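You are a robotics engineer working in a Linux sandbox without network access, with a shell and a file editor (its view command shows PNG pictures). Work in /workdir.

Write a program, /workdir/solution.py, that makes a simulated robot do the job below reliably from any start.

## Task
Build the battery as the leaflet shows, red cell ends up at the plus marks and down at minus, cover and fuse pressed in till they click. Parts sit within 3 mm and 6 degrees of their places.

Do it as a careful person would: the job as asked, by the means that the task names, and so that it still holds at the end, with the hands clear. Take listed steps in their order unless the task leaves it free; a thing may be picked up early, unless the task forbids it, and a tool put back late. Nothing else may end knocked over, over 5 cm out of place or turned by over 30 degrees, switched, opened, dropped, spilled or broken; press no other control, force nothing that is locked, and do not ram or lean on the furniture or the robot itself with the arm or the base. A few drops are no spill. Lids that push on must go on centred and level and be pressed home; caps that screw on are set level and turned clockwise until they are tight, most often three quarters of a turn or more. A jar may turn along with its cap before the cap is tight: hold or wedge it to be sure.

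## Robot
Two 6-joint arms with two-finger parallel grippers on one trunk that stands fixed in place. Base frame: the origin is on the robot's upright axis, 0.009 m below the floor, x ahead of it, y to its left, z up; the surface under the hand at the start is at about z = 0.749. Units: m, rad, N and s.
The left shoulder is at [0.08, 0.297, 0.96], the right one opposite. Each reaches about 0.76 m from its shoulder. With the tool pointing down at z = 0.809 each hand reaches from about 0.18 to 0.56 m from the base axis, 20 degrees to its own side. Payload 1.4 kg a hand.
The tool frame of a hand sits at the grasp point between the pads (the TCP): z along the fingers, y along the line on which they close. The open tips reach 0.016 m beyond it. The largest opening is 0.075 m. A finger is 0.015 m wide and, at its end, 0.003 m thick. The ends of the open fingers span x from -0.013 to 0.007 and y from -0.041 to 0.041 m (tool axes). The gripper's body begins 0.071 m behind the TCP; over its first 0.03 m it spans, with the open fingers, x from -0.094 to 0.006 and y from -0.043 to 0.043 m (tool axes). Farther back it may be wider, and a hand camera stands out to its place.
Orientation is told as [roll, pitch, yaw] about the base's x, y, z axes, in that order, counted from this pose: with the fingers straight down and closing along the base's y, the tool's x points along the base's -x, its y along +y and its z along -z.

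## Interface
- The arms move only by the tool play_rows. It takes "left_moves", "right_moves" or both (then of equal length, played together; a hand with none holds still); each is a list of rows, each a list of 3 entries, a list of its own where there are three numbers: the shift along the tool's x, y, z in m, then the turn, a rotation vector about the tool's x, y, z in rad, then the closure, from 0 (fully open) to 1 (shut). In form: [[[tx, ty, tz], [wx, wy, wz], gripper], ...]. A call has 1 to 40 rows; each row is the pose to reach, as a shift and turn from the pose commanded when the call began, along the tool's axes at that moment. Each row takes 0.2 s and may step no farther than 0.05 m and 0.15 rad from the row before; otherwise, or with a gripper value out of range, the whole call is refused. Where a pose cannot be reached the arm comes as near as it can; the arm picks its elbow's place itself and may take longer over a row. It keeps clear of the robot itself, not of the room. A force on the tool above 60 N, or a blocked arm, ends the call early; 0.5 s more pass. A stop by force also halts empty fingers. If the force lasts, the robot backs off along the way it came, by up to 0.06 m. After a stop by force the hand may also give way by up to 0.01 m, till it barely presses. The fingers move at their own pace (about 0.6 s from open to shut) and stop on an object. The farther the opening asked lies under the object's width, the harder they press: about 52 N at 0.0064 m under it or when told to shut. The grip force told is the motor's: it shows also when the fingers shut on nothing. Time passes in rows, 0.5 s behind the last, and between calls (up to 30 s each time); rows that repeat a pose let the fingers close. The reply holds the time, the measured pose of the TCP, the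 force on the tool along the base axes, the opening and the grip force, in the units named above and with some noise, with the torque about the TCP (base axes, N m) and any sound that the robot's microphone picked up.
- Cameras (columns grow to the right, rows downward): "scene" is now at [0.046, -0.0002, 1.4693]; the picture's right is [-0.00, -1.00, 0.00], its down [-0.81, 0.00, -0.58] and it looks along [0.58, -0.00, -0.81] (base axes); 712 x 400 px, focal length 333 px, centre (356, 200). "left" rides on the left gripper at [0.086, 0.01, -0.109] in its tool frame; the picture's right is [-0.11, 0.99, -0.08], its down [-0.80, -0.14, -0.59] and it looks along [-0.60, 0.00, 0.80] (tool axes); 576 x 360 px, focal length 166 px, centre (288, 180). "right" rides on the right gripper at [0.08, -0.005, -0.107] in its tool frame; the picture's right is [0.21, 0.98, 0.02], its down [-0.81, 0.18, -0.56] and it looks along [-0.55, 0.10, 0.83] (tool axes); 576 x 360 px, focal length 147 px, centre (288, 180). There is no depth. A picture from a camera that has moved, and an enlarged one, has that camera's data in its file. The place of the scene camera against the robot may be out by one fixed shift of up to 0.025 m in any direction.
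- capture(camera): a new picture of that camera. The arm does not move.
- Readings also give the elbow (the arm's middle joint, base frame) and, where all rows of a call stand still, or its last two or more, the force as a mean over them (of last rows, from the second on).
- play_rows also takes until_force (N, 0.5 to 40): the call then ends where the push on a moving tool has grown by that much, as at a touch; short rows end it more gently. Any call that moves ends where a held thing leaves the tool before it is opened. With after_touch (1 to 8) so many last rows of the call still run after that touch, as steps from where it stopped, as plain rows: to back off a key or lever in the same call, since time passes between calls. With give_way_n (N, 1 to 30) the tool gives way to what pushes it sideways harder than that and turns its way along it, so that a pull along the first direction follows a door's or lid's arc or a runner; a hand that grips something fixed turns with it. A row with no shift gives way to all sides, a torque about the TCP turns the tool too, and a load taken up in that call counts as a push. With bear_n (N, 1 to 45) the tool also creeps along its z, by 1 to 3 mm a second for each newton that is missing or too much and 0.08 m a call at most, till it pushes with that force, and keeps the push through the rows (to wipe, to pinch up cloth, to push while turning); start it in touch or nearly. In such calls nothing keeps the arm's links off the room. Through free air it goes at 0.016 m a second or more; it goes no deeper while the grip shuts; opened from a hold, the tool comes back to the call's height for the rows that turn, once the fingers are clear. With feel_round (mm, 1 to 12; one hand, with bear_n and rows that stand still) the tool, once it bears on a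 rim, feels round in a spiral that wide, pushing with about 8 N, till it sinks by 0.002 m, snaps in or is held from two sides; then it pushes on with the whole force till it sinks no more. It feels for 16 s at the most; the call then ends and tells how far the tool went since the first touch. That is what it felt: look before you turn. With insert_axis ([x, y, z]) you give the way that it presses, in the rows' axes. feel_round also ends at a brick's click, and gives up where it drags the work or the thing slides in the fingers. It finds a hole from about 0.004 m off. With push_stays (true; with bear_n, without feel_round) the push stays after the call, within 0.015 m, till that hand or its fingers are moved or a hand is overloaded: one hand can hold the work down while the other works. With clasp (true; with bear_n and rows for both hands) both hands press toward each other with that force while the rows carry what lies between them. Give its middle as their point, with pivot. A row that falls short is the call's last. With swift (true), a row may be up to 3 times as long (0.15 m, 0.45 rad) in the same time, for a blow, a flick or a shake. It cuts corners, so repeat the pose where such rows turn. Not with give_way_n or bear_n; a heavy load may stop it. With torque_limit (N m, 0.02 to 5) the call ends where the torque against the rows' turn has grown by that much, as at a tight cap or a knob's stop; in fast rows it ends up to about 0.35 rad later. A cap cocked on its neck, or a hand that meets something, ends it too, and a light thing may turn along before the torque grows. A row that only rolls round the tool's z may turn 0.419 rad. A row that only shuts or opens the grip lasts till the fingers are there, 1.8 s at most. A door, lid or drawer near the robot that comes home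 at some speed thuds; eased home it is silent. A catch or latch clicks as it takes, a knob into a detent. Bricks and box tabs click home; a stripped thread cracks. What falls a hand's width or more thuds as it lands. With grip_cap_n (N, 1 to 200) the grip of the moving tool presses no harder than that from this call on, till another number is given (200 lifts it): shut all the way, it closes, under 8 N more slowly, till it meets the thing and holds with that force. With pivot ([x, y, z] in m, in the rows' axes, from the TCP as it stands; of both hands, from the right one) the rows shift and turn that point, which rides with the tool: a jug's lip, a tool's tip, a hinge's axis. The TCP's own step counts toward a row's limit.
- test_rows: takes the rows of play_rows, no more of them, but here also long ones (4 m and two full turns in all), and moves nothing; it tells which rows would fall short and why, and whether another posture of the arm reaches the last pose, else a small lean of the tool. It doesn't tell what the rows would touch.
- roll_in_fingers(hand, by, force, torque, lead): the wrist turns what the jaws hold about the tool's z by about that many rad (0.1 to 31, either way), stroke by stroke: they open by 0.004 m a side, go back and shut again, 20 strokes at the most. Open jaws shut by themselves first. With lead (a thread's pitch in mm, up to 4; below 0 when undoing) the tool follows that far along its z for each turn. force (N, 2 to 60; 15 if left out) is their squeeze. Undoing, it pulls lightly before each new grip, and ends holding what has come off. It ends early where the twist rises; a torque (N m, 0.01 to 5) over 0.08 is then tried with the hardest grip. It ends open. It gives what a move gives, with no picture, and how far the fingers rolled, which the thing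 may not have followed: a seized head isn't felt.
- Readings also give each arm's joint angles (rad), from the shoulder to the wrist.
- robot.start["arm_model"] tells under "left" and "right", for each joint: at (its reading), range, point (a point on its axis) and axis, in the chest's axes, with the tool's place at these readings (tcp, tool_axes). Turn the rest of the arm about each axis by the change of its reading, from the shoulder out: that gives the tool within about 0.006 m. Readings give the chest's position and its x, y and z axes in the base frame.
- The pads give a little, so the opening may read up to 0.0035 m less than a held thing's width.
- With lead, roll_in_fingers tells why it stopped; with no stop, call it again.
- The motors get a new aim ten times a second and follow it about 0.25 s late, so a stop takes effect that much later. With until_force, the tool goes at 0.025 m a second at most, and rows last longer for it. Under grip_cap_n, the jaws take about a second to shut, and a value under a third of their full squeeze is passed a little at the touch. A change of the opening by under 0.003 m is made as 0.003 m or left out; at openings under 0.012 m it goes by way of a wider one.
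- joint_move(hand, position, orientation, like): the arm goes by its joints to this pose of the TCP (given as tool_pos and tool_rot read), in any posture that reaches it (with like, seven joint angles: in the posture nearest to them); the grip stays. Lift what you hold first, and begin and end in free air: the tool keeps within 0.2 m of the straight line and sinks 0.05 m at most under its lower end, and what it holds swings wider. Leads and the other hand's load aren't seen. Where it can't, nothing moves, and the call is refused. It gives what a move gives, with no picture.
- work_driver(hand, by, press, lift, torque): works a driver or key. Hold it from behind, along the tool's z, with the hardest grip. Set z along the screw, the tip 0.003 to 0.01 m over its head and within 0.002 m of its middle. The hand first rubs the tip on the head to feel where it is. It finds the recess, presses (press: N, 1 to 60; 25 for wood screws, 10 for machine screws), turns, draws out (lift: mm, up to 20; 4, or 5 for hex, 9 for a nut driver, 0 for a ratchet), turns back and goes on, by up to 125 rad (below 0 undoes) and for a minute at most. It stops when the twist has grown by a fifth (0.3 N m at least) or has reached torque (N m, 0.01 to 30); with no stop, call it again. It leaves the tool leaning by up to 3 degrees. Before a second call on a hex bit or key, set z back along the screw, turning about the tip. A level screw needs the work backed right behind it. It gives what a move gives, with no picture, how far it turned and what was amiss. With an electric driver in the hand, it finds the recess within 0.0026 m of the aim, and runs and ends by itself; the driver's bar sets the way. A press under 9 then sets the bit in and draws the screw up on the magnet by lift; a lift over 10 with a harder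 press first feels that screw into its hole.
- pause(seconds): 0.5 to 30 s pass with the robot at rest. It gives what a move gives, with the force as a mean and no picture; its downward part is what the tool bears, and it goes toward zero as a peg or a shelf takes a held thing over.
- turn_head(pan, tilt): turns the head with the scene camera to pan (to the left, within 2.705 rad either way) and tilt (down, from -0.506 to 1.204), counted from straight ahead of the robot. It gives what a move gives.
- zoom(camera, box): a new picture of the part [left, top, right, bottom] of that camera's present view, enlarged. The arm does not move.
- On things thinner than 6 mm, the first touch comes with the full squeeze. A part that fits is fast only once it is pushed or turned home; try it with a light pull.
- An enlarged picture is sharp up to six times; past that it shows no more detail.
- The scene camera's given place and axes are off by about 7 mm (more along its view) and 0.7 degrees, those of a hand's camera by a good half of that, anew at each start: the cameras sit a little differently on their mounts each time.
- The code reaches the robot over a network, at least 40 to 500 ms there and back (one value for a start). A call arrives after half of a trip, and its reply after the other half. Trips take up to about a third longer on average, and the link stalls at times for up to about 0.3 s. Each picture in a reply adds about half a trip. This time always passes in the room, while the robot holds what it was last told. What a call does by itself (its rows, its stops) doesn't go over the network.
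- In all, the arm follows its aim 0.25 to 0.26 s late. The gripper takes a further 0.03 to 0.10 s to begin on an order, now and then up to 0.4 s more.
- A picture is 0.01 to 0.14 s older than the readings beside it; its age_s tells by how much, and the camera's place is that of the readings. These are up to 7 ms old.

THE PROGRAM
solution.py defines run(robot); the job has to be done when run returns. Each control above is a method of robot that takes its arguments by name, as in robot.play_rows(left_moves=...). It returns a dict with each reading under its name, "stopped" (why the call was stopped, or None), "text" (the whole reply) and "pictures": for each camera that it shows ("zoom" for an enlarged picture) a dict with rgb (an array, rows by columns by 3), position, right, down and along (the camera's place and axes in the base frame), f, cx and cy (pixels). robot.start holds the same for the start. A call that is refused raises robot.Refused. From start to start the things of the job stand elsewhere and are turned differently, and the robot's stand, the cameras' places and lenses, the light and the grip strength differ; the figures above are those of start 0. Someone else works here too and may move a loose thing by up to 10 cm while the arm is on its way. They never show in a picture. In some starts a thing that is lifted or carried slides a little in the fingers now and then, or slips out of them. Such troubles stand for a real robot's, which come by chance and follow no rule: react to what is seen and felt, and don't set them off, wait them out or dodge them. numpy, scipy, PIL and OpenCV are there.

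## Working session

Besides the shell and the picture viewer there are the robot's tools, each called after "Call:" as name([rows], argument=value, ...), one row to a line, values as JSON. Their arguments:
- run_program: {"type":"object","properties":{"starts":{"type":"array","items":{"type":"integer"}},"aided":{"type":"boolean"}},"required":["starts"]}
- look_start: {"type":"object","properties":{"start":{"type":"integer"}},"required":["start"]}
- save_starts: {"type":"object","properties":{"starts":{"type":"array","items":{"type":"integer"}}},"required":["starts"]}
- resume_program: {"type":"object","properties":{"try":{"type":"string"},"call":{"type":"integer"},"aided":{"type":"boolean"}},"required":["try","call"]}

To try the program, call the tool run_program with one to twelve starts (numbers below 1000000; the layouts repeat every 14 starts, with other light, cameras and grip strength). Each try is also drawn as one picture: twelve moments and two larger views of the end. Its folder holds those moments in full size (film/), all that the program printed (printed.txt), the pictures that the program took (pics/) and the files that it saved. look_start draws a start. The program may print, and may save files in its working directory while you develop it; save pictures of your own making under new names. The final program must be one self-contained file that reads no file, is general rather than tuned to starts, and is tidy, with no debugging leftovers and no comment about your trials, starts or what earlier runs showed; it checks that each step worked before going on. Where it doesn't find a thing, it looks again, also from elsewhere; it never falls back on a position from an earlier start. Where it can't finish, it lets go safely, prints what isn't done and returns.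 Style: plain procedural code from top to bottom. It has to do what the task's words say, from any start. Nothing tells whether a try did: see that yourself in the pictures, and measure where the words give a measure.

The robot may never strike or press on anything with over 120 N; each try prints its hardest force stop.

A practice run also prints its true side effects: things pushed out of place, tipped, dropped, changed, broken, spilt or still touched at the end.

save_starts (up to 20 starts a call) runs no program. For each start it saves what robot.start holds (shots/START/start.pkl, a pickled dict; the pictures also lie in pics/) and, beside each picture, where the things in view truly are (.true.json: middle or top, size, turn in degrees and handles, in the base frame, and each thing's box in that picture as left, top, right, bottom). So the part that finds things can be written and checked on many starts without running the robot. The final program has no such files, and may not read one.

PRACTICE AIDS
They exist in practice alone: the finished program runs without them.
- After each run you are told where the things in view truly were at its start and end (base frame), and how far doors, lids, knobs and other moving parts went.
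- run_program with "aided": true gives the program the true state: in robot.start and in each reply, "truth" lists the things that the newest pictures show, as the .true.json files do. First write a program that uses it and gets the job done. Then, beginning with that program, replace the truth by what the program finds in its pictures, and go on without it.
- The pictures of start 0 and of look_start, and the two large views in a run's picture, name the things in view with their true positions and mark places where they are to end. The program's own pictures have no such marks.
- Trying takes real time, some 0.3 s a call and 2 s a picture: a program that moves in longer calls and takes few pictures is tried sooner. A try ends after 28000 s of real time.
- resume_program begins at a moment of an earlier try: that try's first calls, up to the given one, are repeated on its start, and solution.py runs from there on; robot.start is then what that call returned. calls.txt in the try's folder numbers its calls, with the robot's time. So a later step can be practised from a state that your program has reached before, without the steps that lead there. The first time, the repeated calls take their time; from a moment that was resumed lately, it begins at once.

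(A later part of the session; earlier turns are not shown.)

```bash
cd /workdir && cat src/9_job.py
```

```text
# ---------------------------------------------------------------- the job

WORKING_DISTANCE = 0.38
CLICKING = ("cover", "fuse")


def build_order(robot):
    """The leaflet's steps as (kind, seat on the board): back row, then front row, each with its plus marks first."""
    view, redness = look_at(robot, "scene", at(KIT["board"], (LABEL_U, 0, 0))), []
    for u, v in POCKETS:
        r, g, _ = np.median(sample(view["image"], project(view, at(KIT["board"], circle(LABEL_U + u, v, 0.7, 7)[None, :, :3])))[0], axis=0)
        redness.append((r - g) / (r + g + 1))
    plus = [(k % 2 == 1) == (np.median(redness[1::2]) > np.median(redness[::2])) for k in range(len(POCKETS))]
    order = sorted(range(len(POCKETS)), key=lambda k: (-POCKETS[k][0], not plus[k]))
    return ([("cell", ((*POCKETS[k], SEATS["cell"][0]), FLAT if plus[k] else UPSIDE_DOWN)) for k in order]
            + [(kind, ((0, 0, SEATS[kind][0]), FLAT)) for kind in ("spacer", "contact board", "cover", "fuse")])


def seat_pose(kind, seat):
    if kind == "fuse":
        cover = built("cover")[0]["pose"]
        return at(cover, (0, 0, SOCKET_TOP - SEATS[kind][1])), rz(heading(cover[1][:, 0]))
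    return at(KIT["board"], seat[0]), KIT["board"][1] @ seat[1]


def look_from_elsewhere(robot):
    """Seeks the missing parts all over the table, and with the hands' cameras behind what hides them from the head."""
    take_stock(robot, wide=True)
    for hand, side in SIDE.items():
        if any(map(missing, SOLIDS)):
            ARM[hand]["opening"] = FULL_OPENING
            travel(robot, hand, (at(KIT["board"], (70, -40 * side, 200)), tool_axes(-1.3 * side, 0.5)))
            views = [look(robot, hand, at(KIT["board"], corners((-60, v - 90, 0), (170, v + 90, 0)))) for v in (0, 170 * side)]
            align_hand(views[0])
            seek_missing([dict(view, pose=views[0]["pose"]) for view in views], ())
            go_to_rest(robot, hand)


def look_closer(robot, part):
    """Has the part found afresh, with a near picture from a hand."""
    middle = middle_of(part)
    hand = "left" if middle[1] > 0 else "right"
    watch(robot, hand, np.r_[middle[:2], KIT["board"][0][2] + 0.1])
    KIT["near_views"] = close_views(robot, [hand], part, middle)
    go_to_rest(robot, hand)
    forget(part)


def plan_step(kind, seat):
    """The next pick and place for this step. What lies loose on the battery is taken first."""
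    pose, parts = seat_pose(kind, seat), [part for part in KIT["loose"] if part["kind"] == kind]
    parts = [part for part in parts if part["pose"][1][2, 2] * pose[1][2, 2] > -0.5] or parts * (not missing(kind))
    stray = next((part for part in KIT["loose"] if over_battery(middle_of(part), 5)), None)
    if stray and not any(part is stray for part in parts):
        return plan_move(stray, None, True)
    if kind == "fuse":
        pose = at(pose, FUSE_LEANING[0]), pose[1] @ FUSE_LEANING[1]
    drops = {"cell": [(0, 0), (0.006, 0.3), (0.013, 0.6)], "fuse": [(0.004, 0), (0.0052, 1)]}.get(kind, [(0, 0), (0.003, 1)])
    goal = stand(height_maps(others(stray)), kind, pose, drops, SEATS[kind][1] * KIT["scale"] + 0.015)
    for regrasp in (False, True):
        plans = list(filter(None, [plan_move(part, goal, regrasp) for part in ([stray] if stray else parts)]))
        if any(plan["cost"] < 9 for plan in plans):
            break
    return min(plans, key=lambda plan: plan["cost"], default=None)


def carry_out(robot, plan):
    """One pick and place, from rest to rest. Tells if the part was left at its seat."""
    hand, part, at_seat = plan["hand"], plan["part"], False
    print("PLAN", part["kind"], hand, round(plan["cost"], 1), plan["last"], plan["drop"], plan["number"], round(plan["grasp"]["width"], 3), within(KIT["board"], plan["from"][0]).round(), within(KIT["board"], plan["to"][0]).round())  # DEV
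    worked = take(robot, plan)
    if worked and not plan["last"]:
        put_down(robot, plan)
    elif worked:
        worked = insert(robot, plan)
        if part["kind"] == "fuse":
            go_to_rest(robot, OTHER[hand])
        at_seat = worked or not holding(hand, plan["grasp"])
        if at_seat:
            print("let go", worked, ARM[hand]["width"])  # DEV
            let_go(robot, hand, plan["grasp"]["opening"])
        else:
            put_aside(robot, plan)
    if not worked:
        KIT["failed"].append((part["kind"], hand, plan["number"]))
    go_to_rest(robot, hand)
    return at_seat


def height_over_seat(robot, part, seat):
    """How high (mm) the part stands over its seat; None if it isn't there, and infinite if it is askew."""
    (entry, enough), fuse = SEATS[part["kind"]][1::2], part["kind"] == "fuse"
    part["pose"] = seat
    views = close_views(robot, ("scene", *SIDE), part, middle_of(part))
    if not refit(views, part, STANDING_PROUD, odds=1.3):
        poses = [shifted(seat, rise * KIT["scale"] * UP) for rise in np.linspace(0, entry, 4 + int(entry / 12))]
        start_from_best(views, part, poses + fuse * [(poses[2][0], seat[1] @ rx(lean)) for lean in (-0.45, 0.45)], ASKEW)
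        if not refit(views, part, ASKEW):
            return None
    off, axis = within(seat, part["pose"][0]), part["pose"][1][:, 2] @ seat[1]
    print("SEATED", part["kind"], off.round(1), np.degrees(np.arcsin(axis[:2])).round(1))  # DEV
    upright = np.all(np.abs(axis[:2]) < ((0.25, 0.6) if fuse else 0.06))
    return (part["pose"][0] - seat[0])[2] / KIT["scale"] if upright and norm(off[:2]) < 2.7 + fuse and abs(off[2]) < enough + 1.5 else np.inf


def settle(robot, part, seat):
    """Checks the loose part in its seat and presses it home where that is needed. If it is home, it counts as built."""
    clicking = part["kind"] in CLICKING
    for presses in range(4):
        height = height_over_seat(robot, part, seat)
        if height is None or height == np.inf:
            break
        if height < 1.8 and (not clicking or KIT["clicks"] or presses == 3):
            forget(part)
            KIT["built"].append(dict(part, seat=seat, silent=clicking and not KIT["clicks"]))
            KIT.update(failed=[], clicks=0)
            return True
        if presses < 3:
            press_home(robot, part, (55 if clicking else 15) + 15 * min(presses, 1))
    print("The", part["kind"], "is not in its seat.")
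    part["propped"] = True
    return False


def check_stack(robot):
    """After a mishap, sees whether the parts that only lie on the cells are still in their seats."""
    while KIT["built"] and KIT["built"][-1]["kind"] in ON_RAILS:
        part = KIT["built"].pop()
        height = height_over_seat(robot, part, part["seat"])
        if height is not None and height < 1.8:
            KIT["built"].append(part)
            return
        KIT["loose"].append(part)


def start_up(robot):
    """Finds the kit board and calibrates by it. Tells if that worked."""
    renew_aims(robot)
    glide(robot, {hand: [rest_angles(hand)] for hand in SIDE})
    for pan, tilt in ((-0.1, 1.0), (0.2, 0.9), (-0.4, 0.9), (0.0, 1.15)):
        robot.turn_head(pan=pan, tilt=tilt)
        KIT["camera"] = camera_pose(robot.capture(camera="scene")["pictures"]["scene"])
        views = find_board(robot) and survey(robot, False)
        if views:
            seek_missing(views, (), SEARCH_ORDER[:3])
            sight_fingers(robot)
            return sight_board(robot) or (find_board(robot) and sight_board(robot))
    return False


def clear_the_way(robot, goal):
    """Puts on the board the loose parts that it would run into on its way to the goal."""
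    for _ in range(5):
        take_stock(robot)
        reach = within(KIT["board"], goal[0])[0]
        strays = [part for part in KIT["loose"] if not on_board(middle_of(part))
                  and np.all(np.abs(within(KIT["board"], middle_of(part))[:2] - (reach / 2, 0)) < (175 + abs(reach) / 2, 315))]
        plan = next(filter(None, (plan_move(part, None, True) for part in strays)), None)
        if plan is None:
            return
        carry_out(robot, plan)


def move_board(robot, goal):
    """Slides the board to the goal. Tells if it is there."""
    for _ in range(3):
        clear_the_way(robot, goal)
        slide_board(robot, goal)
        print("BOARD", ((KIT["board"][0] - goal[0]) * 1000).round(1), np.degrees(turn_vector(KIT["board"][1] @ goal[1].T)).round(1))  # DEV
        if norm((KIT["board"][0] - goal[0])[:2]) < 0.012:
            return True
    return False


def try_step(robot, kind, seat):
    """One move toward having a part of this kind in this seat. Tells if there was any to make."""
    if not take_stock(robot):
        return False
    pose = seat_pose(kind, seat)
    for part in KIT["loose"]:
        if part["kind"] == kind and norm(part["pose"][0] - pose[0]) < 0.006 and part["pose"][1][:, 2] @ pose[1][:, 2] > 0.8:
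            if settle(robot, part, pose):
                return True
    plan = plan_step(kind, seat)
    if not plan:
        for part in [part for part in KIT["loose"] if part["kind"] == kind][:1]:
            look_closer(robot, part)
        look_from_elsewhere(robot)
        plan = plan_step(kind, seat)
    if plan and not (carry_out(robot, plan) and settle(robot, plan["part"], pose)) and plan["last"]:
        check_stack(robot)
    return bool(plan)


def build(robot):
    """Takes the leaflet's steps in turn, as far as they can be done. Gives those that are left."""
    steps, done, tries = build_order(robot), len(KIT["built"]), 0
    while len(KIT["built"]) < len(steps) and tries < 12:
        dev_save(len(KIT["built"]))  # DEV
        tries += 1 if try_step(robot, *steps[len(KIT["built"])]) else 5
        if len(KIT["built"]) > done:
            done, tries = len(KIT["built"]), 0
    return steps[len(KIT["built"]):]


def do_job(robot):
    """Gives a list of what is not done."""
    if not start_up(robot):
        return ["the kit board was not found, and nothing is built"]
    KIT["home"] = home = KIT["board"]
    dev_save("start")  # DEV
    move_board(robot, shifted(home, home[1][:, 0] * (WORKING_DISTANCE - home[0][0])))
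    sight_board(robot)
    KIT["clicks"] = 0
    left = [kind for kind, _ in build(robot)]
    faults = [f"{left.count(kind)} x {kind} to be built in" for kind in SOLIDS if kind in left]
    faults += ["no click was heard from the " + part["kind"] for part in KIT["built"] if part["silent"]]
    dev_save("built")  # DEV
    if not move_board(robot, home):
        faults.append("the kit board is not quite back in its place")
    return faults


def run(robot):
    set_up(robot)
    try:
        faults = do_job(robot)
    except robot.Refused as refusal:
        faults = [f"only {len(KIT['built'])} parts are built in, since the robot refused a call ({refusal})"]
        for hand, arm in ARM.items():
            let_go(robot, hand, min(arm["width"] + 0.014, FULL_OPENING) * 1000)
    print("Not done: " + "; ".join(faults) + "." if faults else "The battery is built.")
```

```bash
cd /workdir && cat src/6_find.py
```

```text
# ---------------------------------------------------------------- finding and measuring the parts

FLAT, ON_SIDE, ON_END, UPSIDE_DOWN = np.eye(3), ry(np.pi / 2), rx(np.pi / 2), ry(np.pi)
FACES = {"cell": [FLAT, UPSIDE_DOWN, ON_SIDE], "spacer": [FLAT], "contact board": [FLAT],
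         "cover": [FLAT, ON_SIDE, ON_END], "fuse": [ON_SIDE, UPSIDE_DOWN, FLAT, ON_END]}
ON_RAILS = ("spacer", "contact board")
SEARCH = {"cell": (4, 2.0, 26), "spacer": (14, 2.0, 32), "contact board": (20, 2.2, 42), "cover": (18, 3.0, 48),
          "fuse": (4, 1.0, 7)}    # the size of the patch of colour, and the step and span of the search around it
SEARCH_ORDER = [("spacer", 2), ("contact board", 2), ("cell", 8), ("cover", 8), ("spacer", 10), ("contact board", 10),
                ("fuse", 12)]    # with the number of places to try
LYING = (0.003, 0.003, 0.0003, 0.01, 0.01, 0.08)    # how far a part may be from where it is thought to be
PROPPED = (0.004, 0.004, 0.003, 0.06, 0.06, 0.08)
STANDING_PROUD = (0.0007, 0.0007, 0.006, 0.02, 0.02, 0.015)
ASKEW = (0.004, 0.004, 0.004, 0.15, 0.15, 0.15)
IN_FINGERS = (0.003, 0.0006, 0.003, 0.015, 0.08, 0.015)
HEAD_SWAY = np.array([0.0005] * 3 + [0.001] * 3)
JOINT_SWAY = np.array([0.003, 0.003, 0.004, 0.006, 0.006, 0.006])


def screens(view, parts):
    return fixtures(sunk=1.5) + solids_of(parts) + [solid for hand in ARM for solid in arm_solids(hand, view["camera"])]


def visible_outline(view, part):
    outline = part_outline(part, within(part["pose"], view["pose"][0]))
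    return outline, ~hidden(view["pose"][0], at(part["pose"], outline[:, :3]), screens(view, others(part) + [part]))


def visible_marks(view, part=None):
    """The outlines by which a camera is set right: the board's landmarks, and the spacer or cover once it is on."""
    eye = view["pose"][0]
    outline = np.vstack([placed(landmarks(view), KIT["board"])]
                        + [placed(part_outline(top, within(top["pose"], eye)), top["pose"]) for top in built("cover") or built("spacer")])
    return outline, ~hidden(eye, outline[:, :3], screens(view, others(part) + [part] * bool(part)))


def fit_part(views, part, spread, reaches=(6, 4, 3, 2), slack=False, holder=None):
    """Fits the part's pose to the pictures; pose and spread are in the base frame, or in that of the hand that holds it.

    With slack, the cameras are set right as well. Gives the pose, the corrections of the arms' joints, and the
    numbers of the part's outline points that were met and missed. The holder's own camera doesn't judge the distance.
    """
    pieces = []
    for k, view in enumerate(views):
        pieces += [(k, True, *visible_outline(view, part))] + ([(k, False, *visible_marks(view, part))] if slack else [])
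    grip = holder and compose(invert(true_pose(holder)), part["pose"])

    def model(x):
        pose, moved, farther = nudged(part["pose"], x), list(views), np.zeros((len(views), 3))
        for k, y in enumerate(x[7:].reshape(-1, 6)):
            camera = views[k]["camera"]
            if camera == "scene":
                moved[k] = dict(views[k], pose=nudged(views[k]["pose"], y))
                continue
            tool = true_pose(camera, views[k]["q"] + y)
            moved[k] = dict(views[k], pose=hand_camera(camera, tool))
            if camera == holder:
                pose = compose(tool, compose((x[:3], turn(x[3:6])), grip))
                farther[k] = x[6] * unit(middle_of(part) - views[k]["pose"][0])
        return [(moved[k], placed(outline, shifted(pose, farther[k])) if own else outline, seen) for k, own, outline, seen in pieces]

    sways = [HEAD_SWAY if view["camera"] == "scene" else JOINT_SWAY for view in views if slack]
    x, _, shown, hits = fit_edges(model, np.concatenate([spread, [0.01], *sways]), reaches)
    own = np.concatenate([np.full(len(outline), own) for _, own, outline, _ in pieces])
    pose = compose((x[:3], turn(x[3:6])), grip) if holder else nudged(part["pose"], x)
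    corrections = {view["camera"]: y for view, y in zip(views, x[7:].reshape(-1, 6)) if view["camera"] in ARM}
    return pose, corrections, (hits & own).sum(), (shown & own & ~hits).sum()


def likeness(colours, kind):
    """How much these colours are like that of this kind of part."""
    r, g, b = np.moveaxis(colours + 12, -1, 0)
    if kind == "cell":
        return np.minimum((g - r) / (g + r), 0.5) * (b - r > 0.4 * (g - r)) * (b - r < 1.45 * (g - r))
    if kind == "cover":
        return -np.log(np.clip(colours.max(-1), 40, 150))
    if kind == "contact board":
        return np.maximum((g - np.maximum(r, b)) / (g + b), -0.03)
    return (r - g) / (r + g) if kind == "spacer" else (b - g) / (b + g + 60)


def usual_likeness(view, solid, kind, percentile=60):
    """The likeness of the colour that prevails where the solid is seen."""
    colours = view["image"][covered(view, [solid], 0)]
    return np.percentile(likeness(colours[::1 + len(colours) // 2000], kind), percentile) if len(colours) else 0.0


def covered(view, solids, margin):
    """The pixels that these solids take up."""
    mask = np.zeros(view["image"].shape[:2], np.uint8)
    for solid in solids:
        cv2.fillConvexPoly(mask, cv2.convexHull(np.clip(project(view, solid), -9999, 9999).astype(np.int32)), 1)
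    return cv2.dilate(mask, np.ones((2 * margin + 1,) * 2, np.uint8)) > 0


def likely_places(views, kind, size, height):
    """A grid at this height (mm) over board and table: its points, and how each stands out in the kind's colour."""
    u, v = np.meshgrid(np.arange(-300, 420, 2.0), np.arange(-540, 600, 2.0))
    points = at(KIT["board"], np.stack([u, v, 0 * u], -1))
    points[..., 2] = floor_height(points) + height * KIT["scale"]
    in_reach = np.any([np.linalg.norm(points - shoulder(hand), axis=-1) < 0.68 for hand in SIDE], 0) & (points[..., 0] > 0.15)
    odds = np.where((np.abs(u) < 155) & (np.abs(v) < 315), 1.0, 0.6 * in_reach)
    values = []
    for view in views:
        blur = size * KIT["scale"] * view["f"] / norm(view["pose"][0] - KIT["board"][0])
        image = likeness(view["image"], kind)
        if kind == "fuse":
            image = np.maximum(image - float(usual_likeness(views[0], at(KIT["board"], BOARD), kind)), 0)
        else:
            image[covered(view, fixtures()[:2] * (kind != "cell") + solids_of(others(None)), 3)] = np.median(image)
        image = cv2.GaussianBlur(image, (0, 0), blur)
        window = np.ones((2 * int(4 * blur) + 1,) * 2, np.uint8)
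        background = cv2.morphologyEx(image, cv2.MORPH_OPEN, window)
        image -= 3 * cv2.dilate(background, window) if kind == "fuse" else background
        pixels = project(view, points)
        values.append(sample(image, pixels) * in_picture(view, pixels, 3 * blur))
    return points.reshape(-1, 3), (odds * np.max(values, 0)).ravel()


def try_poses(view, part, places, face, step):
    """The part in its likeliest poses with its middle at one of the places, on this face and turned any way."""
    middle = SOLIDS[part["kind"]][0].mean(0)
    eye, found = view["pose"][0], []
    turns = np.radians(np.arange(0, 360 if abs(face[2, 2]) < 0.5 else 5 if part["kind"] == "cell" else 180, 5))
    for R in [rz(angle) @ face for angle in turns]:
        pose = at((places.mean(0), R), -middle), R
        outline = placed(part_outline(dict(part, pose=pose), within(pose, eye)), pose)
        outline = outline[~hidden(eye, outline[:, :3], solids_of([dict(part, pose=pose)]))][::2]
        across = np.cross(outline[:, 3:6], unit(eye - pose[0]))
        across *= 0.7 * step * KIT["scale"] / (np.linalg.norm(across, axis=1, keepdims=True) + 1e-9)
        across = project(view, outline[:, :3] + across) - project(view, outline[:, :3])
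        pixels = project(view, outline[:, :3] + (places - places.mean(0))[:, None])
        scores = (contrast(view, outline, pixels, across) - 0.3).sum(1)
        found.append((scores.max(), shifted(pose, places[scores.argmax()] - places.mean(0))))
    poses = [pose for _, pose in sorted(found, key=lambda f: -f[0])]
    return [dict(part, pose=pose) for pose in poses[:3] + [pose for pose in poses if pose[1][:, 2] @ poses[0][1][:, 2] < -0.8][:1]]


def spread_of(part):
    return PROPPED if part["kind"] in ON_RAILS or part.get("propped") else LYING


def laid_flat(part):
    """The pose of the part lying squarely on what is under it."""
    kind, R, middle = part["kind"], part["pose"][1], middle_of(part)
    up = R[:, np.abs(R[2]).argmax()] if kind != "cell" or abs(R[2, 2]) > 0.7 else unit(UP - R[2, 2] * R[:, 2])
    R = turn(np.cross(up * np.sign(up[2]), UP)) @ R
    middle[2] = floor_height(middle, kind == "cell" and abs(R[2, 2]) > 0.7) + resting_height(kind, R) * KIT["scale"]
    return at((middle, R), -SOLIDS[kind][0].mean(0)), R


def has_its_colour(views, part):
    """Tells if the fuse is bluer than the board and all around it, or the cover darker than what is lit beside it."""
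    kind, middle = part["kind"], middle_of(part)
    view, square = best_view(views, middle), corners((-1, -1, 0), (1, 1, 0))
    own = usual_likeness(view, solids_of([part])[0], kind)
    part["excess"] = own - usual_likeness(view, middle + 0.09 * square, kind, 20)  # DEV
    if kind == "fuse":
        return own > 0.04 + max(usual_likeness(views[0], at(KIT["board"], BOARD), kind), usual_likeness(view, middle + 0.025 * square, kind))
    return kind != "cover" or own > 0.15 + usual_likeness(view, middle + 0.09 * square, kind, 20)


def showing(views, point):
    """The views that have the point in their picture, the nearest first."""
    return sorted((view for view in views if in_picture(view, project(view, point))), key=lambda view: norm(view["pose"][0] - point))


def checked(views, part, sides=()):
    """The part with its pose refined from above and also scored from the side, or None if it is not there."""
    spread = spread_of(part)
    if spread is LYING:
        part["pose"] = laid_flat(part)
    pose, _, met, missed = fit_part([best_view(views, part["pose"][0])], part, spread, (5, 4, 3, 3))
    part["pose"] = pose
    if met < max(20, (4 if part["kind"] in ON_RAILS else 1.7) * missed) or not has_its_colour(views, part):
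        return None
    spine = np.outer(np.arange(-27, 28, 6), UP)
    if any(cdist(at(pose, spine), at(other["pose"], spine)).min() < 0.009 for other in others(part) if other["kind"] == part["kind"]):
        return None
    sides = showing(sides, middle_of(part))
    more = fit_part(sides[:1], part, spread, (9, 4, 3, 3))[2:] if sides and part["kind"] != "cell" else (0, 0)
    part.update(met=met + more[0], missed=missed + more[1])
    return part


def resting_height(kind, R):
    """How high (mm) the middle of the part's main body is when it lies turned so."""
    heights = [(solid @ R.T)[:, 2] for solid in SOLIDS[kind]]
    return heights[0].mean() - np.concatenate(heights).min()


def best_view(views, point):
    return min(views, key=lambda view: np.abs(project(view, point) / view["image"].shape[1::-1] - 0.5).max())


def find_part(views, sides, kind, tries):
    """One more part of this kind than those that are known, or None."""
    size, step, span = SEARCH[kind]
    level = resting_height(kind, FACES[kind][0])
    points, values = likely_places(views, kind, size, level)
    u, v = np.meshgrid(*[np.arange(-span, span, step)] * 2)
    found = []
    for _ in range(tries):
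        peak = points[values.argmax()]
        values[np.linalg.norm(points - peak, axis=1) < 1.3 * span * KIT["scale"]] = 0
        view = best_view(views, peak)
        for rank, face in enumerate(FACES[kind]):
            height = resting_height(kind, face) + (6 if kind in ON_RAILS else 0)
            places = on_level(view, project(view, peak), peak[2] + (height - level) * KIT["scale"])
            places = places + np.c_[u.ravel(), v.ravel(), 0 * u.ravel()] * KIT["scale"]
            places[:, 2] = floor_height(places, kind == "cell" and face is not ON_SIDE) + height * KIT["scale"]
            found += [checked(views, part, sides) for part in try_poses(view, {"kind": kind, "doubt": 15 * rank * (kind == "fuse")}, places, face, step)]
            best = max(filter(None, found), key=lambda part: part["met"] - 2 * part["missed"] - part["doubt"], default=None)
            sure = best is not None and best["met"] > (2.5 if kind == "cell" else 4) * best["missed"]
            if sure and kind == "cell" and face is UPSIDE_DOWN:
                break
        if sure:
            break
    return best


def find_prop(views, part):
    """A lying cell may rest on something with one end or both. That shows only from the side."""
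    ends, eye, fits = at(part["pose"], [-32 * UP, 32 * UP]), views[0]["pose"][0], []
    for rises in [*itertools.product((0, 12, 24), repeat=2), (0, 38), (38, 0)]:
        a, b = ends + (eye - ends) * (0.001 * np.array(rises) / (eye - ends)[:, 2])[:, None]
        across = unit(np.cross(UP, b - a))
        part["pose"] = (a + b) / 2, np.c_[np.cross(across, unit(b - a)), across, unit(b - a)]
        pose, _, met, missed = fit_part(views, part, PROPPED if any(rises) else LYING, (8, 4, 3, 3))
        fits.append(((met - missed) / (met + missed + 20) - 0.08 * any(rises), pose, any(rises)))
    print("props", np.round([f[0] for f in fits], 2))  # DEV
    _, part["pose"], part["propped"] = max(fits, key=lambda fit: fit[0])


def forget(part):
    for name in ("loose", "built"):
        KIT[name] = [other for other in KIT[name] if other is not part]


def missing(kind):
    return sum(part["kind"] == kind for part in others(None)) < (len(POCKETS) if kind == "cell" else 1)


def align_board(view):
    """Follows a small shift of the board in a picture from the head. Tells if its landmarks were met."""
    outline = landmarks(view)
    seen = visible_marks(view)[1][:len(outline)]
    x, _, shown, hits = fit_edges(lambda x: [(view, placed(outline, slid(KIT["board"], x)), seen)], (0.003, 0.003, 0.01), (10, 4, 3, 2))
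    put_board(slid(KIT["board"], x))
    return hits.sum() > 0.55 * shown.sum()


def correct_arm(view, correction):
    hand = view["camera"]
    ARM[hand]["local"] = ARM[hand]["local"] + correction
    view["pose"] = hand_camera(hand, true_pose(hand, view["q"]))


def align_hand(view, parts=()):
    """Sets a hand's camera right by what it sees of the board and of these parts, if that is enough."""
    pieces = [visible_marks(view)]
    for part in parts:
        outline, seen = visible_outline(view, part)
        pieces.append((placed(outline, part["pose"]), seen))
    hand, (outline, seen), fits = view["camera"], map(np.concatenate, zip(*pieces)), []
    if (seen & in_picture(view, project(view, outline[:, :3]))).sum() < 50:
        return
    for reach in (0.03, 0.1):
        x, _, shown, hits = fit_edges(lambda x: [(dict(view, pose=hand_camera(hand, true_pose(hand, view["q"] + x))), outline, seen)],
                                      2 * JOINT_SWAY, (np.clip(reach * view["f"], 9, 60), 7, 4, 3, 2))
        fits.append((hits.sum() * (1 - reach), x))
        if hits.sum() > 0.8 * shown.sum():
            break
    correct_arm(view, max(fits, key=lambda fit: fit[0])[1])


def survey(robot, wide):
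    """Pictures from the head of the board and its surroundings, or, if wide, of all the table within reach."""
    tiles = [(0, 0), (0, 215), (0, -215)] + wide * [(u, v) for u in (0, 250) for v in range(-430, 431, 215) if u or abs(v) > 215]
    views = [look(robot, "scene", at(KIT["board"], corners((u - 240, v - 150, 0), (u + 190, v + 150, 0)))) for u, v in tiles]
    return views if align_board(views[0]) else None


def side_views(robot):
    """Pictures of the board from the resting hands."""
    views = [look(robot, hand, at(KIT["board"], [(u, side * v, z) for u in (-120, 140) for v in (0, 270) for z in (0, 70)]))
             for hand, side in SIDE.items()]
    for view in views:
        align_hand(view)
    return views


def seek_missing(views, sides, searches=SEARCH_ORDER):
    for kind, tries in searches:
        while missing(kind):
            part = find_part(views, sides, kind, tries)
            if part is None:
                break
            if kind == "cell" and abs(part["pose"][1][2, 2]) < 0.7:
                find_prop([best_view(views, middle_of(part)), *showing(sides, middle_of(part))], part)
            KIT["loose"].append(part)
            print("found", kind, within(KIT["board"], middle_of(part)).round(), part["pose"][1][:, 2].round(2), part["met"], part["missed"], round(part["excess"], 2))  # DEV


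def take_stock(robot, wide=False):
    """Brings the list of loose parts up to date: the known ones are checked, the missing ones sought."""
    views = survey(robot, wide) or (find_board(robot) and survey(robot, wide))
    if not views:
        return False
    for part in list(KIT["loose"]):
        if checked(views, part) is None:
            print("lost", part["kind"], within(KIT["board"], middle_of(part)).round())  # DEV
            forget(part)
    if any(map(missing, SOLIDS)):
        seek_missing(views, side_views(robot) + KIT.pop("near_views", []))
    return True
```

```bash
cd /workdir && cat src/7_plan.py; cat dev/replay.py; cat dev/logger.py
```

```text
# ---------------------------------------------------------------- planning

MAP_CORNER, MAP_SIZE = np.array([0.0, -0.75]), (900, 1500)
CLEARANCES = ((1, np.inf), (2, 8.0), (4, 2.5), (7, 0.8), (12, 0.2))    # what it costs to come nearer than so many mm
TRUNK = [corners((-0.1, -0.6, 0.0), (0.165, 0.6, 0.88)), corners((-0.1, -0.4, 0.0), (0.135, 0.4, 0.99))]
SPARE_SPOTS = [(75, 185), (75, 130), (88, 60), (88, 0), (88, -60), (-90, -115), (-60, -110), (-95, -240),
               (-100, -92), (-103, -30), (-120, 60)]


def map_cells(points):
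    return np.clip(np.round((points[:, :2] - MAP_CORNER) * 1000).astype(np.int32), 0, np.subtract(MAP_SIZE, 1))


def height_maps(parts):
    """The heights of all that is in the way, on a millimetre grid, widened by each of the clearances."""
    heights = np.full(MAP_SIZE, KIT["board"][0][2] - KIT["scale"] * BOARD_THICKNESS, np.float32)
    leaflet = at(KIT["home"], block(230, 0, 70, 200, 0, 300))
    for solid in sorted(fixtures() + solids_of(parts) + [leaflet] + TRUNK, key=lambda solid: solid[:, 2].max()):
        cv2.fillConvexPoly(heights, cv2.convexHull(map_cells(solid)[:, ::-1].astype(np.int32)), solid[:, 2].max())
    return [cv2.dilate(heights, cv2.getStructuringElement(cv2.MORPH_ELLIPSE, (2 * r + 1,) * 2)) for r, _ in CLEARANCES]


def crowding(maps, pose, cloud):
    """What it costs to have these points, given in the frame of the pose, so near to other things."""
    points = pose[0] + cloud @ pose[1].T
    (i, j), z, worst = map_cells(points).T, points[:, 2] + 0.001, 0.0
    for heights, (_, cost) in zip(maps[::-1], CLEARANCES[::-1]):
        under = heights[i, j] > z
        if not under.any():
            break
        i, j, z, worst = i[under], j[under], z[under], cost
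    return worst


def skin(solid, step):
    """Points all over a convex solid."""
    points = [solid]
    for a, b, c in solid[ConvexHull(solid).simplices]:
        n = 1 + int(max(norm(b - a), norm(c - a), norm(c - b)) / step)
        i, j = np.triu_indices(n + 1)
        points.append(a + np.outer(i / n, b - a) + np.outer(1 - j / n, c - a))
    points = np.vstack(points)
    return points[np.unique(np.round(points / step), axis=0, return_index=True)[1]]


@functools.lru_cache(maxsize=None)
def gripper_cloud(hand, opening):
    """Points on the gripper, in the tool's frame, at an opening in whole millimetres."""
    solids = gripper_solids(hand, opening / 1000)
    return np.vstack([skin(s, 0.002) for s in solids[:2]] + [skin(s, 0.007) for s in solids[2:4]]
                     + [skin(s + 0.003 * np.sign(s - s.mean(0)), 0.011) for s in solids[4:]])


def part_cloud(kind):
    return np.vstack([skin(solid, 5.0) for solid in SOLIDS[kind]]) * KIT["scale"]


def grasp(point, axes, pad, width, cost=0.0, spare=14):
    """A grasp in the part's frame, with the given point of the pads (tool frame, m) at the part's point (mm)."""
    width = width * KIT["scale"]
    return {"pose": (np.multiply(point, KIT["scale"]) - axes @ pad, axes), "width": width, "cost": cost,
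            "opening": round(min(1000 * width + spare, 1000 * FULL_OPENING))}


def mid_pad(depth):
    """The middle of the pads, so many millimetres from their ends."""
    return TIP + np.array([0, 0, -depth]) / 1000


def pad_corner(axes, way):
    """The end of the pads that reaches farthest that way."""
    return TIP + np.array([6.2 * np.clip(6 * axes[:, 0] @ way, -1, 1), 0, 0]) / 1000


def leaning(bearing, degrees):
    return [tool_axes(bearing, np.radians(lean)) for lean in degrees]


def grasps_of(kind):
    upright, across = (-20, -10, 0, 10, 20, 30, 40), np.pi / 2
    if kind == "cell":
        return ([grasp(end @ [0, 0, 32.5 - down], end @ R, mid_pad(depth), 18, cost)
                 for end in (FLAT, UPSIDE_DOWN) for down, depth, cost in ((7, 5.5, 0.6), (12, 9, 0.0))
                 for R in leaning(0, (-50, -44, -15, 0, 10, 20, 30, 40, 52, 58))]
                + [grasp((0, 0, 0), R, mid_pad(6), 18) for R in leaning(0, (-120, -90, -60, 60, 90, 120))]
                + [grasp(end @ [0, 0, z], end @ R, mid_pad(4), 18, 6, 8) for end in (FLAT, UPSIDE_DOWN) for z in (-26, -13, 0, 13, 26)
                   for R in leaning(0, (72, 90, 108, 128))]
                + [grasp((0, 0, 0), ON_END @ DOWN, mid_pad(depth), 64.4, 10 - depth, 10) for depth in (2, -4)])
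    if kind == "spacer":
        return [grasp((0, v, 7), R, mid_pad(4.5), 47, abs(v) / 30) for v in (0, -22, 22, -42, 42) for R in leaning(across, upright)]
    if kind == "contact board":
        return [grasp(4 * R[:, 2] * [1, 1, 0] + [0, 0, 2.6], R, pad_corner(R, -UP), width)
                for bearing, width in ((0, 32), (across, 16)) for R in leaning(bearing, upright)]
    if kind == "cover":
        return ([grasp((0, 0, COVER_TOP - 14), R, mid_pad(9), 53, 0, 16) for R in leaning(across, upright)]
                + [grasp((0, v, COVER_TOP - 14), R, mid_pad(9), 53, 3, 16) for v in (-44, 44) for R in leaning(across, (-45, 0, 25, 50))]
                + [grasp(4 * R[:, 2] * [1, 1, 0] + [0, 0, COVER_TOP + 1.0], R, pad_corner(R, -UP), 26.2, 1.5)
                   for R in leaning(0, (-41, -36, 0, 15, 30, 45, 52, 58, 70, 80, 89))]
                + [grasp((-21, 0, COVER_TOP / 2), ON_SIDE.T @ R, mid_pad(7), COVER_TOP, 4, 10)
                   for bearing in (-across, across) for R in leaning(bearing, upright)])
    flat = (56, 60, 75, 90, 105, 120, 130, 138, -42, -50, -60, -75, -90, -105, -120, -124)
    return ([grasp((2.4 * np.sign(R[0, 2]), 0, np.interp(R[2, 2], (-0.5, 0, 0.75), (17.3, 13, 9.6))), R,
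                   pad_corner(R, (np.sign(R[0, 2]), 0, 0)), 18.8, 0, 12) for R in leaning(0, flat)]
            + [grasp((2.4, 0, 9.45), ON_SIDE.T @ R, pad_corner(R, -UP), 18.9, 3, 12)
               for bearing in (-across, across) for R in leaning(bearing, (-10, 0, 10))]
            + [grasp((0, 0, 14), R, mid_pad(4), 18.8, 0, 12) for R in leaning(0, (-15, 0, 15, 30, 160, 180, 200))]
            + [grasp((0, 0, 6), R, pad_corner(R, UP), 15.1, 2, 12) for R in leaning(0, (146, 160, 180, 200, 215, 228, 234))]
            + [grasp((0, 0, 14), R, mid_pad(3), 4.6, 6) for R in leaning(across, (-142, -40, 0, 55, 128))])


def twins(kind, pose):
    """The poses in which the part looks the same as in this one."""
    n = 24 if kind == "cell" else 2
    return [(pose[0], pose[1] @ rz(2 * np.pi * k / n)) for k in range(n)]


def backed(pose, distance=0.012, rise=0.0):
    """The tool drawn back along its fingers, and raised."""
    return pose[0] - distance * pose[1][:, 2] + rise * UP, pose[1]


def pose_cost(maps, hand, pose, opening, rise=0.025):
    """How awkward it is to bring the tool to this pose; infinite where it can't be done."""
    if pose[1][2, 2] > -0.45:
        return np.inf
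    q = motor_angles(hand, pose)
    margin = joint_margin(q)
    if margin > 0.02:
        margin = min(margin, joint_margin(motor_angles(hand, shifted(pose, rise * UP))))
    if margin <= 0.02:
        return np.inf
    cloud = gripper_cloud(hand, opening)
    cost = crowding(maps, pose, cloud)
    if cost < np.inf:
        cost = max(cost, crowding(maps, backed(pose), cloud))
    return cost + 0.05 / margin + 3 * (1 + pose[1][2, 2]) + 0.3 * (q[4] ** 2 + q[5] ** 2)


def stand(maps, kind, pose, drops, rise=0.025):
    """For each hand and grasp, the best way to hold the part in this pose: (cost, twin, height of letting go)."""
    table = {}
    for hand, (k, hold) in itertools.product(SIDE, enumerate(grasps_of(kind))):
        ways = []
        for twin in twins(kind, pose):
            tool = compose(twin, hold["pose"])
            if abs(tool[1][2, 1]) < 0.35 and tool[1][2, 2] < -0.45 and joint_margin(inverse(hand, tool)) > -0.1:
                ways += [(pose_cost(maps, hand, shifted(tool, drop * UP), hold["opening"], rise - drop) + price, twin, drop)
                         for drop, price in drops]
        best = min(ways, key=lambda way: way[0], default=(np.inf,))
        if best[0] < np.inf:
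            table[hand, k] = (best[0] + hold["cost"] / 2 + 0.5 * KIT["failed"].count((kind, hand, k)), *best[1:])
    return table


def spare_poses(maps, part):
    """Free places on the board, in sight of the head, where the part can be put down to be taken afresh."""
    kind, cloud, poses = part["kind"], part_cloud(part["kind"]), []
    middle = SOLIDS[kind][0].mean(0)
    faces = {"cell": [FLAT, UPSIDE_DOWN, ON_SIDE], "cover": [FLAT, ON_SIDE], "fuse": [ON_SIDE, UPSIDE_DOWN]}.get(kind, [FLAT])
    unseen = hidden(KIT["camera"][0], at(KIT["board"], [(u - 20, v, 0) for u, v in SPARE_SPOTS]), solids_of(others(part)))
    for (u, v), face in itertools.product(np.array(SPARE_SPOTS)[~unseen], faces):
        for angle in np.radians(np.arange(0, 360 if face is ON_SIDE else 30 if kind == "cell" else 180, 45 if kind == "cell" else 30)):
            R = KIT["board"][1] @ rz(angle) @ face
            pose = at((at(KIT["board"], (u, v, resting_height(kind, face))), R), -middle), R
            if crowding(maps, pose, cloud) < 0.5:
                poses.append(pose)
    return poses


def best_link(a, b):
    """The cheapest hand and grasp that serve in both tables: (cost, key)."""
    return min(((a[key][0] + b[key][0], key) for key in a if key in b), default=(np.inf, None))


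def plan_move(part, goal, regrasp):
    """The first pick and place on the cheapest way to the goal's table, or, with no goal, to a free place."""
    kind, maps = part["kind"], height_maps(others(part))
    tables = [stand(maps, kind, part["pose"], [(0, 0)]), goal or {}]
    if regrasp:
        drops = [(0, 0), (0.007, 3)] if kind == "fuse" else [(0, 0)]
        tables += [stand(maps, kind, pose, drops) for pose in spare_poses(maps, part)]
    best, open_ends = {0: (0.0, None, None)}, [0]
    while open_ends:
        i = min(open_ends, key=lambda n: best[n][0])
        open_ends.remove(i)
        if i == 1 or (i and goal is None):
            cost, j, (hand, k) = best[i]
            return {"cost": cost, "part": part, "hand": hand, "number": k, "grasp": grasps_of(kind)[k], "from": tables[0][hand, k][1],
                    "to": tables[j][hand, k][1], "drop": tables[j][hand, k][2], "last": j == 1}
        picks = {key: way for key, way in tables[i].items() if not way[2]}
        for j in range(1, len(tables)):
            cost, key = best_link(picks, tables[j])
            if best[i][0] + cost + 2 < best.get(j, (np.inf,))[0]:
                best[j] = (best[i][0] + cost + 2, *(best[i][1:] if i else (j, key)))
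                open_ends += [j] * (j not in open_ends)
    return None


import sys; sys.path.insert(0,'/workdir/dev')
from util import *
import sol
from sol import *
class Fake:
    def __init__(s,run): s.start=calls(run)[0][2]
def show(view,outlines,name='a.png',sc=2,hits=None):
    im=cv2.resize(view['image'][:,:,::-1].clip(0,255).astype(np.uint8),None,fx=sc,fy=sc,interpolation=cv2.INTER_CUBIC)
    for k,p in enumerate(project(view,outlines[:,:3])):
        if np.abs(p).max()<5000: cv2.circle(im,tuple(((p*sc-.5)*16).astype(int)),16,(0,255,255) if hits is None or hits[k] else (255,0,255),-1,cv2.LINE_AA,4)
    if name: cv2.imwrite(name,im)
    return im
def truth(run,upto=10**9):
    T={}
    for c in calls(run)[:upto]:
        t=c[2].get('truth',[])
        if isinstance(t,dict): t=t.get('things',sum([v['things'] if isinstance(v,dict) else v for v in t.values()],[]))
        for x in t: T.setdefault((x['name'],tuple(np.round(x['centre'],2))),x)
    return list(T.values())
def true_board(run):
    b=[t for t in truth(run) if t['name']=='battery kit board'][0]
    s=b['size'][0]/.6
    return np.array([b['centre'][0],b['centre'][1],b['foot_top_z'][0]+.012*s]),s,b['yaw']+90
def begin(run):
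    L=calls(run); set_up(Fake(run))
    KIT.update(scale=0.001,f=L[0][2]['pictures']['scene']['f'])
    KIT['camera']=camera_pose(pic(run,5))
    keep=sol.look; sol.look=lambda r,c,p: as_view(pic(run,6),'scene')
    find_board(None); sol.look=keep
    return L
RUNS=[f'runs/010_start{i}' for i in (0,1,2,3,5,7,8,9,10,11,12,13)]
def draw_parts(v,parts,sc=1):
    O=[]
    for p in parts:
        o=placed(part_outline(p,within(p['pose'],v['pose'][0])),p['pose']);O.append(o[~hidden(v['pose'][0],o[:,:3],solids_of(parts))])
    return show(v,np.vstack(O),None,sc)
def case(run,n):
    who,a,k,part,V=pickle.load(open(f'{run}/case{n:03d}.pkl','rb'));ARM.update(a);KIT.clear();KIT.update(k)
    for i,v in enumerate(V): v['image']=cv2.GaussianBlur(pic(run,n-len(V)+1+i)['rgb'].astype(np.float32),(0,0),.8)
    for v in V:
        if v['camera'] in ARM and 'stoop' in KIT: v['pose']=hand_camera(v['camera'],true_pose(v['camera'],v['q']))
    return who,part,V
def serve(V):
    it=iter(V); sol.look_at=lambda *a: next(it)
_CALLS=[]
exec("def dev_fit"+open('/workdir/dev/logger.py').read().split("def dev_fit")[1].split("def dev_save")[0].replace("'fit%03d%s.jpg' % (len(_CALLS), tag)","'/workdir/a.png'").replace(", [1, 95]",""))
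sol.dev_fit=dev_fit
def state(run,n):
    a,k=pickle.load(open(f'{run}/state{n:03d}.pkl','rb'));ARM.update(a);KIT.clear();KIT.update(k)

# ---- development logging wrapper
import pickle as _pickle, time as _time, traceback as _tb, builtins as _bi
_LOGF = open('log.txt', 'w')
_CALLS = []
def print(*a, **k):
    _bi.print('[%d]' % len(_CALLS), *a, **k, file=_LOGF); _LOGF.flush()
np.set_printoptions(precision=4, suppress=True, linewidth=200)
class _Log:
    def __init__(s, r):
        s._r = r; s.start = r.start; s.Refused = r.Refused; s._f = open('calls.pkl', 'wb'); s._put('start', {}, r.start)
    def _put(s, n, k, r):
        d = {a: b for a, b in r.items() if a != 'pictures'}
        d['pictures'] = {c: {a: b for a, b in p.items() if a != 'rgb'} for c, p in r.get('pictures', {}).items()}
        _pickle.dump((n, k, d, _time.time()), s._f); s._f.flush()
    def __getattr__(s, n):
        def f(**k):
            r = getattr(s._r, n)(**k); _CALLS.append(n); s._put(n, k, r)
            for l in r.get('text', '').split('\n'):
                if n != 'test_rows' and any(w in l for w in ('leant', 'out of reach', 'heard', 'left the', 'slip')): print('TEXT', l[:150])
            return r
        return f
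_run = run
def run(robot):
    t = _time.time()
    try:
        _run(_Log(robot))
    except Exception:
        print(_tb.format_exc()); _bi.print(_tb.format_exc()[-500:])
    _bi.print('real s', round(_time.time() - t), 'cpu', round(_time.process_time()))
def dev_fit(views, part, before, met, missed, holder, tag=''):
    m, shown, hits = KIT['last_fit']; ims = {}; k = 0; stats = []
    for v, o, _ in m:
        im = ims.setdefault(v['camera'], (255 * (v['image'][:, :, ::-1] / 255) ** .7).astype(np.uint8).copy())
        for p, s, h in zip(project(v, o[:, :3]), shown[k:], hits[k:]):
            if s: im[int(p[1]), int(p[0])] = (0, 255, 255) if h else (255, 0, 255)
        stats.append(f"{v['camera'][0]}{hits[k:k+len(o)].sum()}/{shown[k:k+len(o)].sum()}"); k += len(o)
    cv2.imwrite('fit%03d%s.jpg' % (len(_CALLS), tag), np.hstack([im[20:380, 68:644] if im.shape[0] > 360 else im for im in ims.values()]), [1, 95])
    d = compose(invert(before[0]), part['pose'])
    extra = ('grip change', ((compose(invert(true_pose(holder)), part['pose'])[0] - part['grip'][0]) * 1000).round(1)) if holder else ()
    print('fit', part['kind'], *stats, 'moved', ((part['pose'][0] - before[0][0]) * 1000).round(1), np.degrees(turn_vector(d[1])).round(1), *extra, (ARM[views[-1]['camera']]['local'] * 1000).round())
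def dev_save(name):
    _pickle.dump((ARM, {k: v for k, v in KIT.items() if k != 'last_fit'}), open('state%03d.pkl' % len(_CALLS), 'wb')); print('STATE', name)
def dev_load(path):
    a, k = _pickle.load(open(path, 'rb')); ARM.update(a); KIT.update({'failed': [], 'clicks': 0}); KIT.update(k)
import sys as _sys
_close_views = close_views
def close_views(robot, cameras, part, point, marks=()):
    before = _pickle.loads(_pickle.dumps(ARM))
    views = _close_views(robot, cameras, part, point, marks)
    for h in ARM: before[h]['q'] = ARM[h]['q']
    _pickle.dump((_sys._getframe(1).f_code.co_name, before, {k: v for k, v in KIT.items() if k not in ('last_fit', 'near_views')}, part, [dict(v, image=None) for v in views]), open('case%03d.pkl' % len(_CALLS), 'wb'))
    return views
```

```bash
cd /workdir && cat src/3_vision.py
```

```text
# ---------------------------------------------------------------- cameras and edges

def camera_pose(picture):
    axes = np.c_[picture["right"], picture["down"], picture["along"]]
    return np.array(picture["position"], float), Rotation.from_matrix(axes).as_matrix()


def nudged(pose, x):
    """The pose shifted by x[:3] and turned about itself by x[3:6]."""
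    return pose[0] + x[:3], turn(x[3:6]) @ pose[1]


def hand_camera(hand, pose):
    return compose(pose, nudged(ARM[hand]["mount"], ARM[hand]["errors"][9:]))


def project(view, points):
    d = (np.asarray(points, float) - view["pose"][0]) @ view["pose"][1]
    return view["centre"] + view["f"] * d[..., :2] / np.maximum(d[..., 2:], 1e-4)


def on_level(view, pixels, z):
    """Where the rays of these pixels meet the height z."""
    flat = (np.asarray(pixels, float) - view["centre"]) / view["f"]
    rays = np.concatenate([flat, np.ones_like(flat[..., :1])], -1) @ view["pose"][1].T
    return view["pose"][0] + rays * (z - view["pose"][0][2]) / np.minimum(rays[..., 2:], -1e-3)


def as_view(picture, camera):
    """A picture with the best known pose of its camera."""
    view = {"camera": camera, "f": picture["f"], "centre": np.array([picture["cx"], picture["cy"]]),
            "image": cv2.GaussianBlur(picture["rgb"].astype(np.float32), (0, 0), 0.8)}
    if camera == "scene":
        view["pose"] = KIT["camera"]
    else:
        view["q"] = ARM[camera]["q"] = inverse(camera, compose(camera_pose(picture), invert(ARM[camera]["mount"])))
        view["pose"] = hand_camera(camera, true_pose(camera))
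    return view


def whole_view(camera, pose=None):
    if camera == "scene":
        return {"pose": KIT["camera"], "f": KIT["f"], "centre": np.array([356.0, 200.0])}
    return {"pose": hand_camera(camera, pose or true_pose(camera)), "f": ARM[camera]["f"], "centre": np.array([288.0, 180.0])}


def look(robot, camera, points):
    """An enlarged picture that holds the given points."""
    view = whole_view(camera)
    size = 2 * view["centre"]
    pixels = project(view, points)
    half = size / 2 * min(1.0, max(1 / 6, *(np.ptp(pixels, axis=0) / size)))
    middle = np.clip((pixels.min(0) + pixels.max(0)) / 2, half, size - half)
    box = [int(round(c)) for c in (*(middle - half), *(middle + half))]
    return as_view(robot.zoom(camera=camera, box=box)["pictures"]["zoom"], camera)


def look_at(robot, camera, point, detail=2.2):
    """A picture around the point, with about so many pixels to the millimetre."""
    view = whole_view(camera)
    span = view["pose"][1][:, :2] @ view["centre"] / (1000 * detail)
    return look(robot, camera, [point - span, point + span])


def sample(image, pixels):
    at = (pixels - 0.5).astype(np.float32)
    return cv2.remap(image, at[..., 0], at[..., 1], cv2.INTER_LINEAR, borderMode=cv2.BORDER_REPLICATE)


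def in_picture(view, pixels, border=2):
    return np.all((pixels > border) & (pixels < np.array(view["image"].shape[1::-1]) - border), axis=-1)


# An outline has a row for each of its points: place, direction (the inside is on its left), and how the
# colour changes from inside to outside (zeros where any change will do).

def circle(x, y, z, radius, n=16, change=(0, 0, 0)):
    a = (np.arange(n) + 0.5) * 2 * np.pi / n
    return np.c_[x + radius * np.cos(a), y + radius * np.sin(a), np.full(n, z), -np.sin(a), np.cos(a), np.zeros(n),
                 np.tile(change, (n, 1))]


def line(a, b, step=4.0, change=(0, 0, 0)):
    a, b = np.array(a, float), np.array(b, float)
    n = max(2, int(norm(b - a) / step))
    return np.c_[a + np.outer((np.arange(n) + 0.5) / n, b - a), np.tile(np.r_[unit(b - a), change], (n, 1))]


def rectangle(x, y, z, dx, dy, step=4.0, change=(0, 0, 0)):
    c = [(x + dx, y - dy, z), (x + dx, y + dy, z), (x - dx, y + dy, z), (x - dx, y - dy, z)]
    return np.vstack([line(c[i], c[(i + 1) % 4], step, change) for i in range(4)])


def at(pose, millimetres):
    """Points given in a part's own millimetres, in the base frame."""
    return pose[0] + KIT["scale"] * np.asarray(millimetres, float) @ pose[1].T


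def within(pose, points):
    """Points of the base frame, in a part's own millimetres."""
    return (points - pose[0]) @ pose[1] / KIT["scale"]


def corners(low, high):
    return np.array(list(itertools.product(*zip(low, high))), float)


def placed(outline, pose):
    return np.c_[at(pose, outline[:, :3]), outline[:, 3:6] @ pose[1].T, outline[:, 6:]]


def traced(view, outline):
    """The outline in the picture: its pixels, and the directions along it and outward across it."""
    pixels = project(view, outline[:, :3])
    along = project(view, outline[:, :3] + 1e-4 * outline[:, 3:6]) - pixels
    along /= np.linalg.norm(along, axis=1, keepdims=True) + 1e-12
    return pixels, along, np.c_[-along[:, 1], along[:, 0]]


def contrast(view, outline, pixels, across):
    """How plainly, from 0 to 1, the outline's edges show at these pixels."""
    slope = sample(view["image"], pixels + across) - sample(view["image"], pixels - across)
    return np.clip(np.where(outline[:, 6:].any(1), (slope * outline[:, 6:]).sum(-1), np.abs(slope).mean(-1)) / 20, 0, 1)


def best_shift(view, outline, reach):
    """The shift in the picture, within reach, that lays the whole outline best on edges."""
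    if len(outline) < 12:
        return np.zeros(2)
    pixels, _, across = traced(view, outline)
    shifts = np.array(list(itertools.product(np.linspace(-reach, reach, 2 * int(reach / 1.35) + 1), repeat=2)))
    scores = contrast(view, outline, pixels + shifts[:, None], 1.5 * across).sum(1)
    return shifts[np.argmax((scores + 3) * (1 - 0.15 * (shifts ** 2).sum(1) / reach ** 2))]


def find_edges(view, outline, seen, reach):
    """Searches across the outline. Gives the edge pixels, their normals and how well each was seen."""
    pixels, along, across = traced(view, outline)
    if reach > 8:
        pixels, reach = pixels + best_shift(view, outline[seen & in_picture(view, pixels)], reach), 5
    offsets = np.arange(-reach - 1.5, reach + 1.6, 0.5)
    grid = pixels[:, None] + offsets[None, :, None] * across[:, None]
    profile = sum(sample(view["image"], grid + k * along[:, None]) for k in (-1.2, 0, 1.2)) / 3
    slope, offsets, change = profile[:, 2:] - profile[:, :-2], offsets[1:-1], outline[:, 6:9]
    slope = np.where(change.any(1)[:, None], np.einsum("nok,nk->no", slope, change), np.linalg.norm(slope, axis=2) / 1.7)
    peaks = (slope[:, 1:-1] >= slope[:, :-2]) & (slope[:, 1:-1] > slope[:, 2:])
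    score = np.sqrt(np.maximum(slope[:, 1:-1] * peaks - 1.0, 0)) * np.exp(-0.5 * (offsets[1:-1] / (0.8 * reach)) ** 2)
    k, i = score.argmax(1) + 1, np.arange(len(outline))
    a, b, c = slope[i, k - 1], slope[i, k], slope[i, k + 1]
    found = offsets[k] + 0.25 * np.clip((a - c) / np.minimum(a - 2 * b + c, -1e-6), -1, 1)
    weight = np.clip((b - 1.5) / 5.0, 0, 1) * (score.max(1) > 0) * in_picture(view, pixels)
    return pixels + found[:, None] * across, across, weight


def fit_edges(model, spread, reaches=(6, 4, 3, 2), start=None):
    """Finds the x, expected within spread of zero, at which model(x) lies on the pictures' edges.

    model(x) lists (view, outline, which of its points can be seen). Gives x, its covariance, which
    points are in sight and which lie on an edge.
    """
    spread = np.array(spread, float)
    x = np.zeros(len(spread)) if start is None else np.array(start, float)
    for reach in reaches:
        parts = model(x)
        edges = [find_edges(*part, reach) for part in parts]
        shown = np.concatenate([seen & in_picture(view, project(view, outline[:, :3])) for view, outline, seen in parts])
        weight = np.concatenate([e[2] for e in edges]) * shown

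        def misses(y):
            return np.concatenate([((project(view, outline[:, :3]) - e[0]) * e[1]).sum(1)
                                   for (view, outline, _), e in zip(model(y), edges)])

        miss = misses(x)
        J = np.stack([(misses(x + d) - miss) / 1e-3 for d in np.diag(spread * 1e-3)], 1)
        step = np.zeros(len(x))
        for width in (1.2, 0.8, 0.5, 0.4, 0.4):
            w = weight / (1 + ((miss + J @ step) / (width * reach)) ** 2) ** 2
            H = J.T @ (J * w[:, None]) + np.eye(len(x))
            step = -np.linalg.solve(H, J.T @ (w * miss) + x / spread)
        x = x + step * spread
    hits = (np.abs(miss + J @ step) < 0.5 * reach) & (weight > 0.2)
    KIT["last_fit"] = (model(x), shown, hits)  # DEV
    return x, np.linalg.inv(H) * np.outer(spread, spread), shown, hits
```

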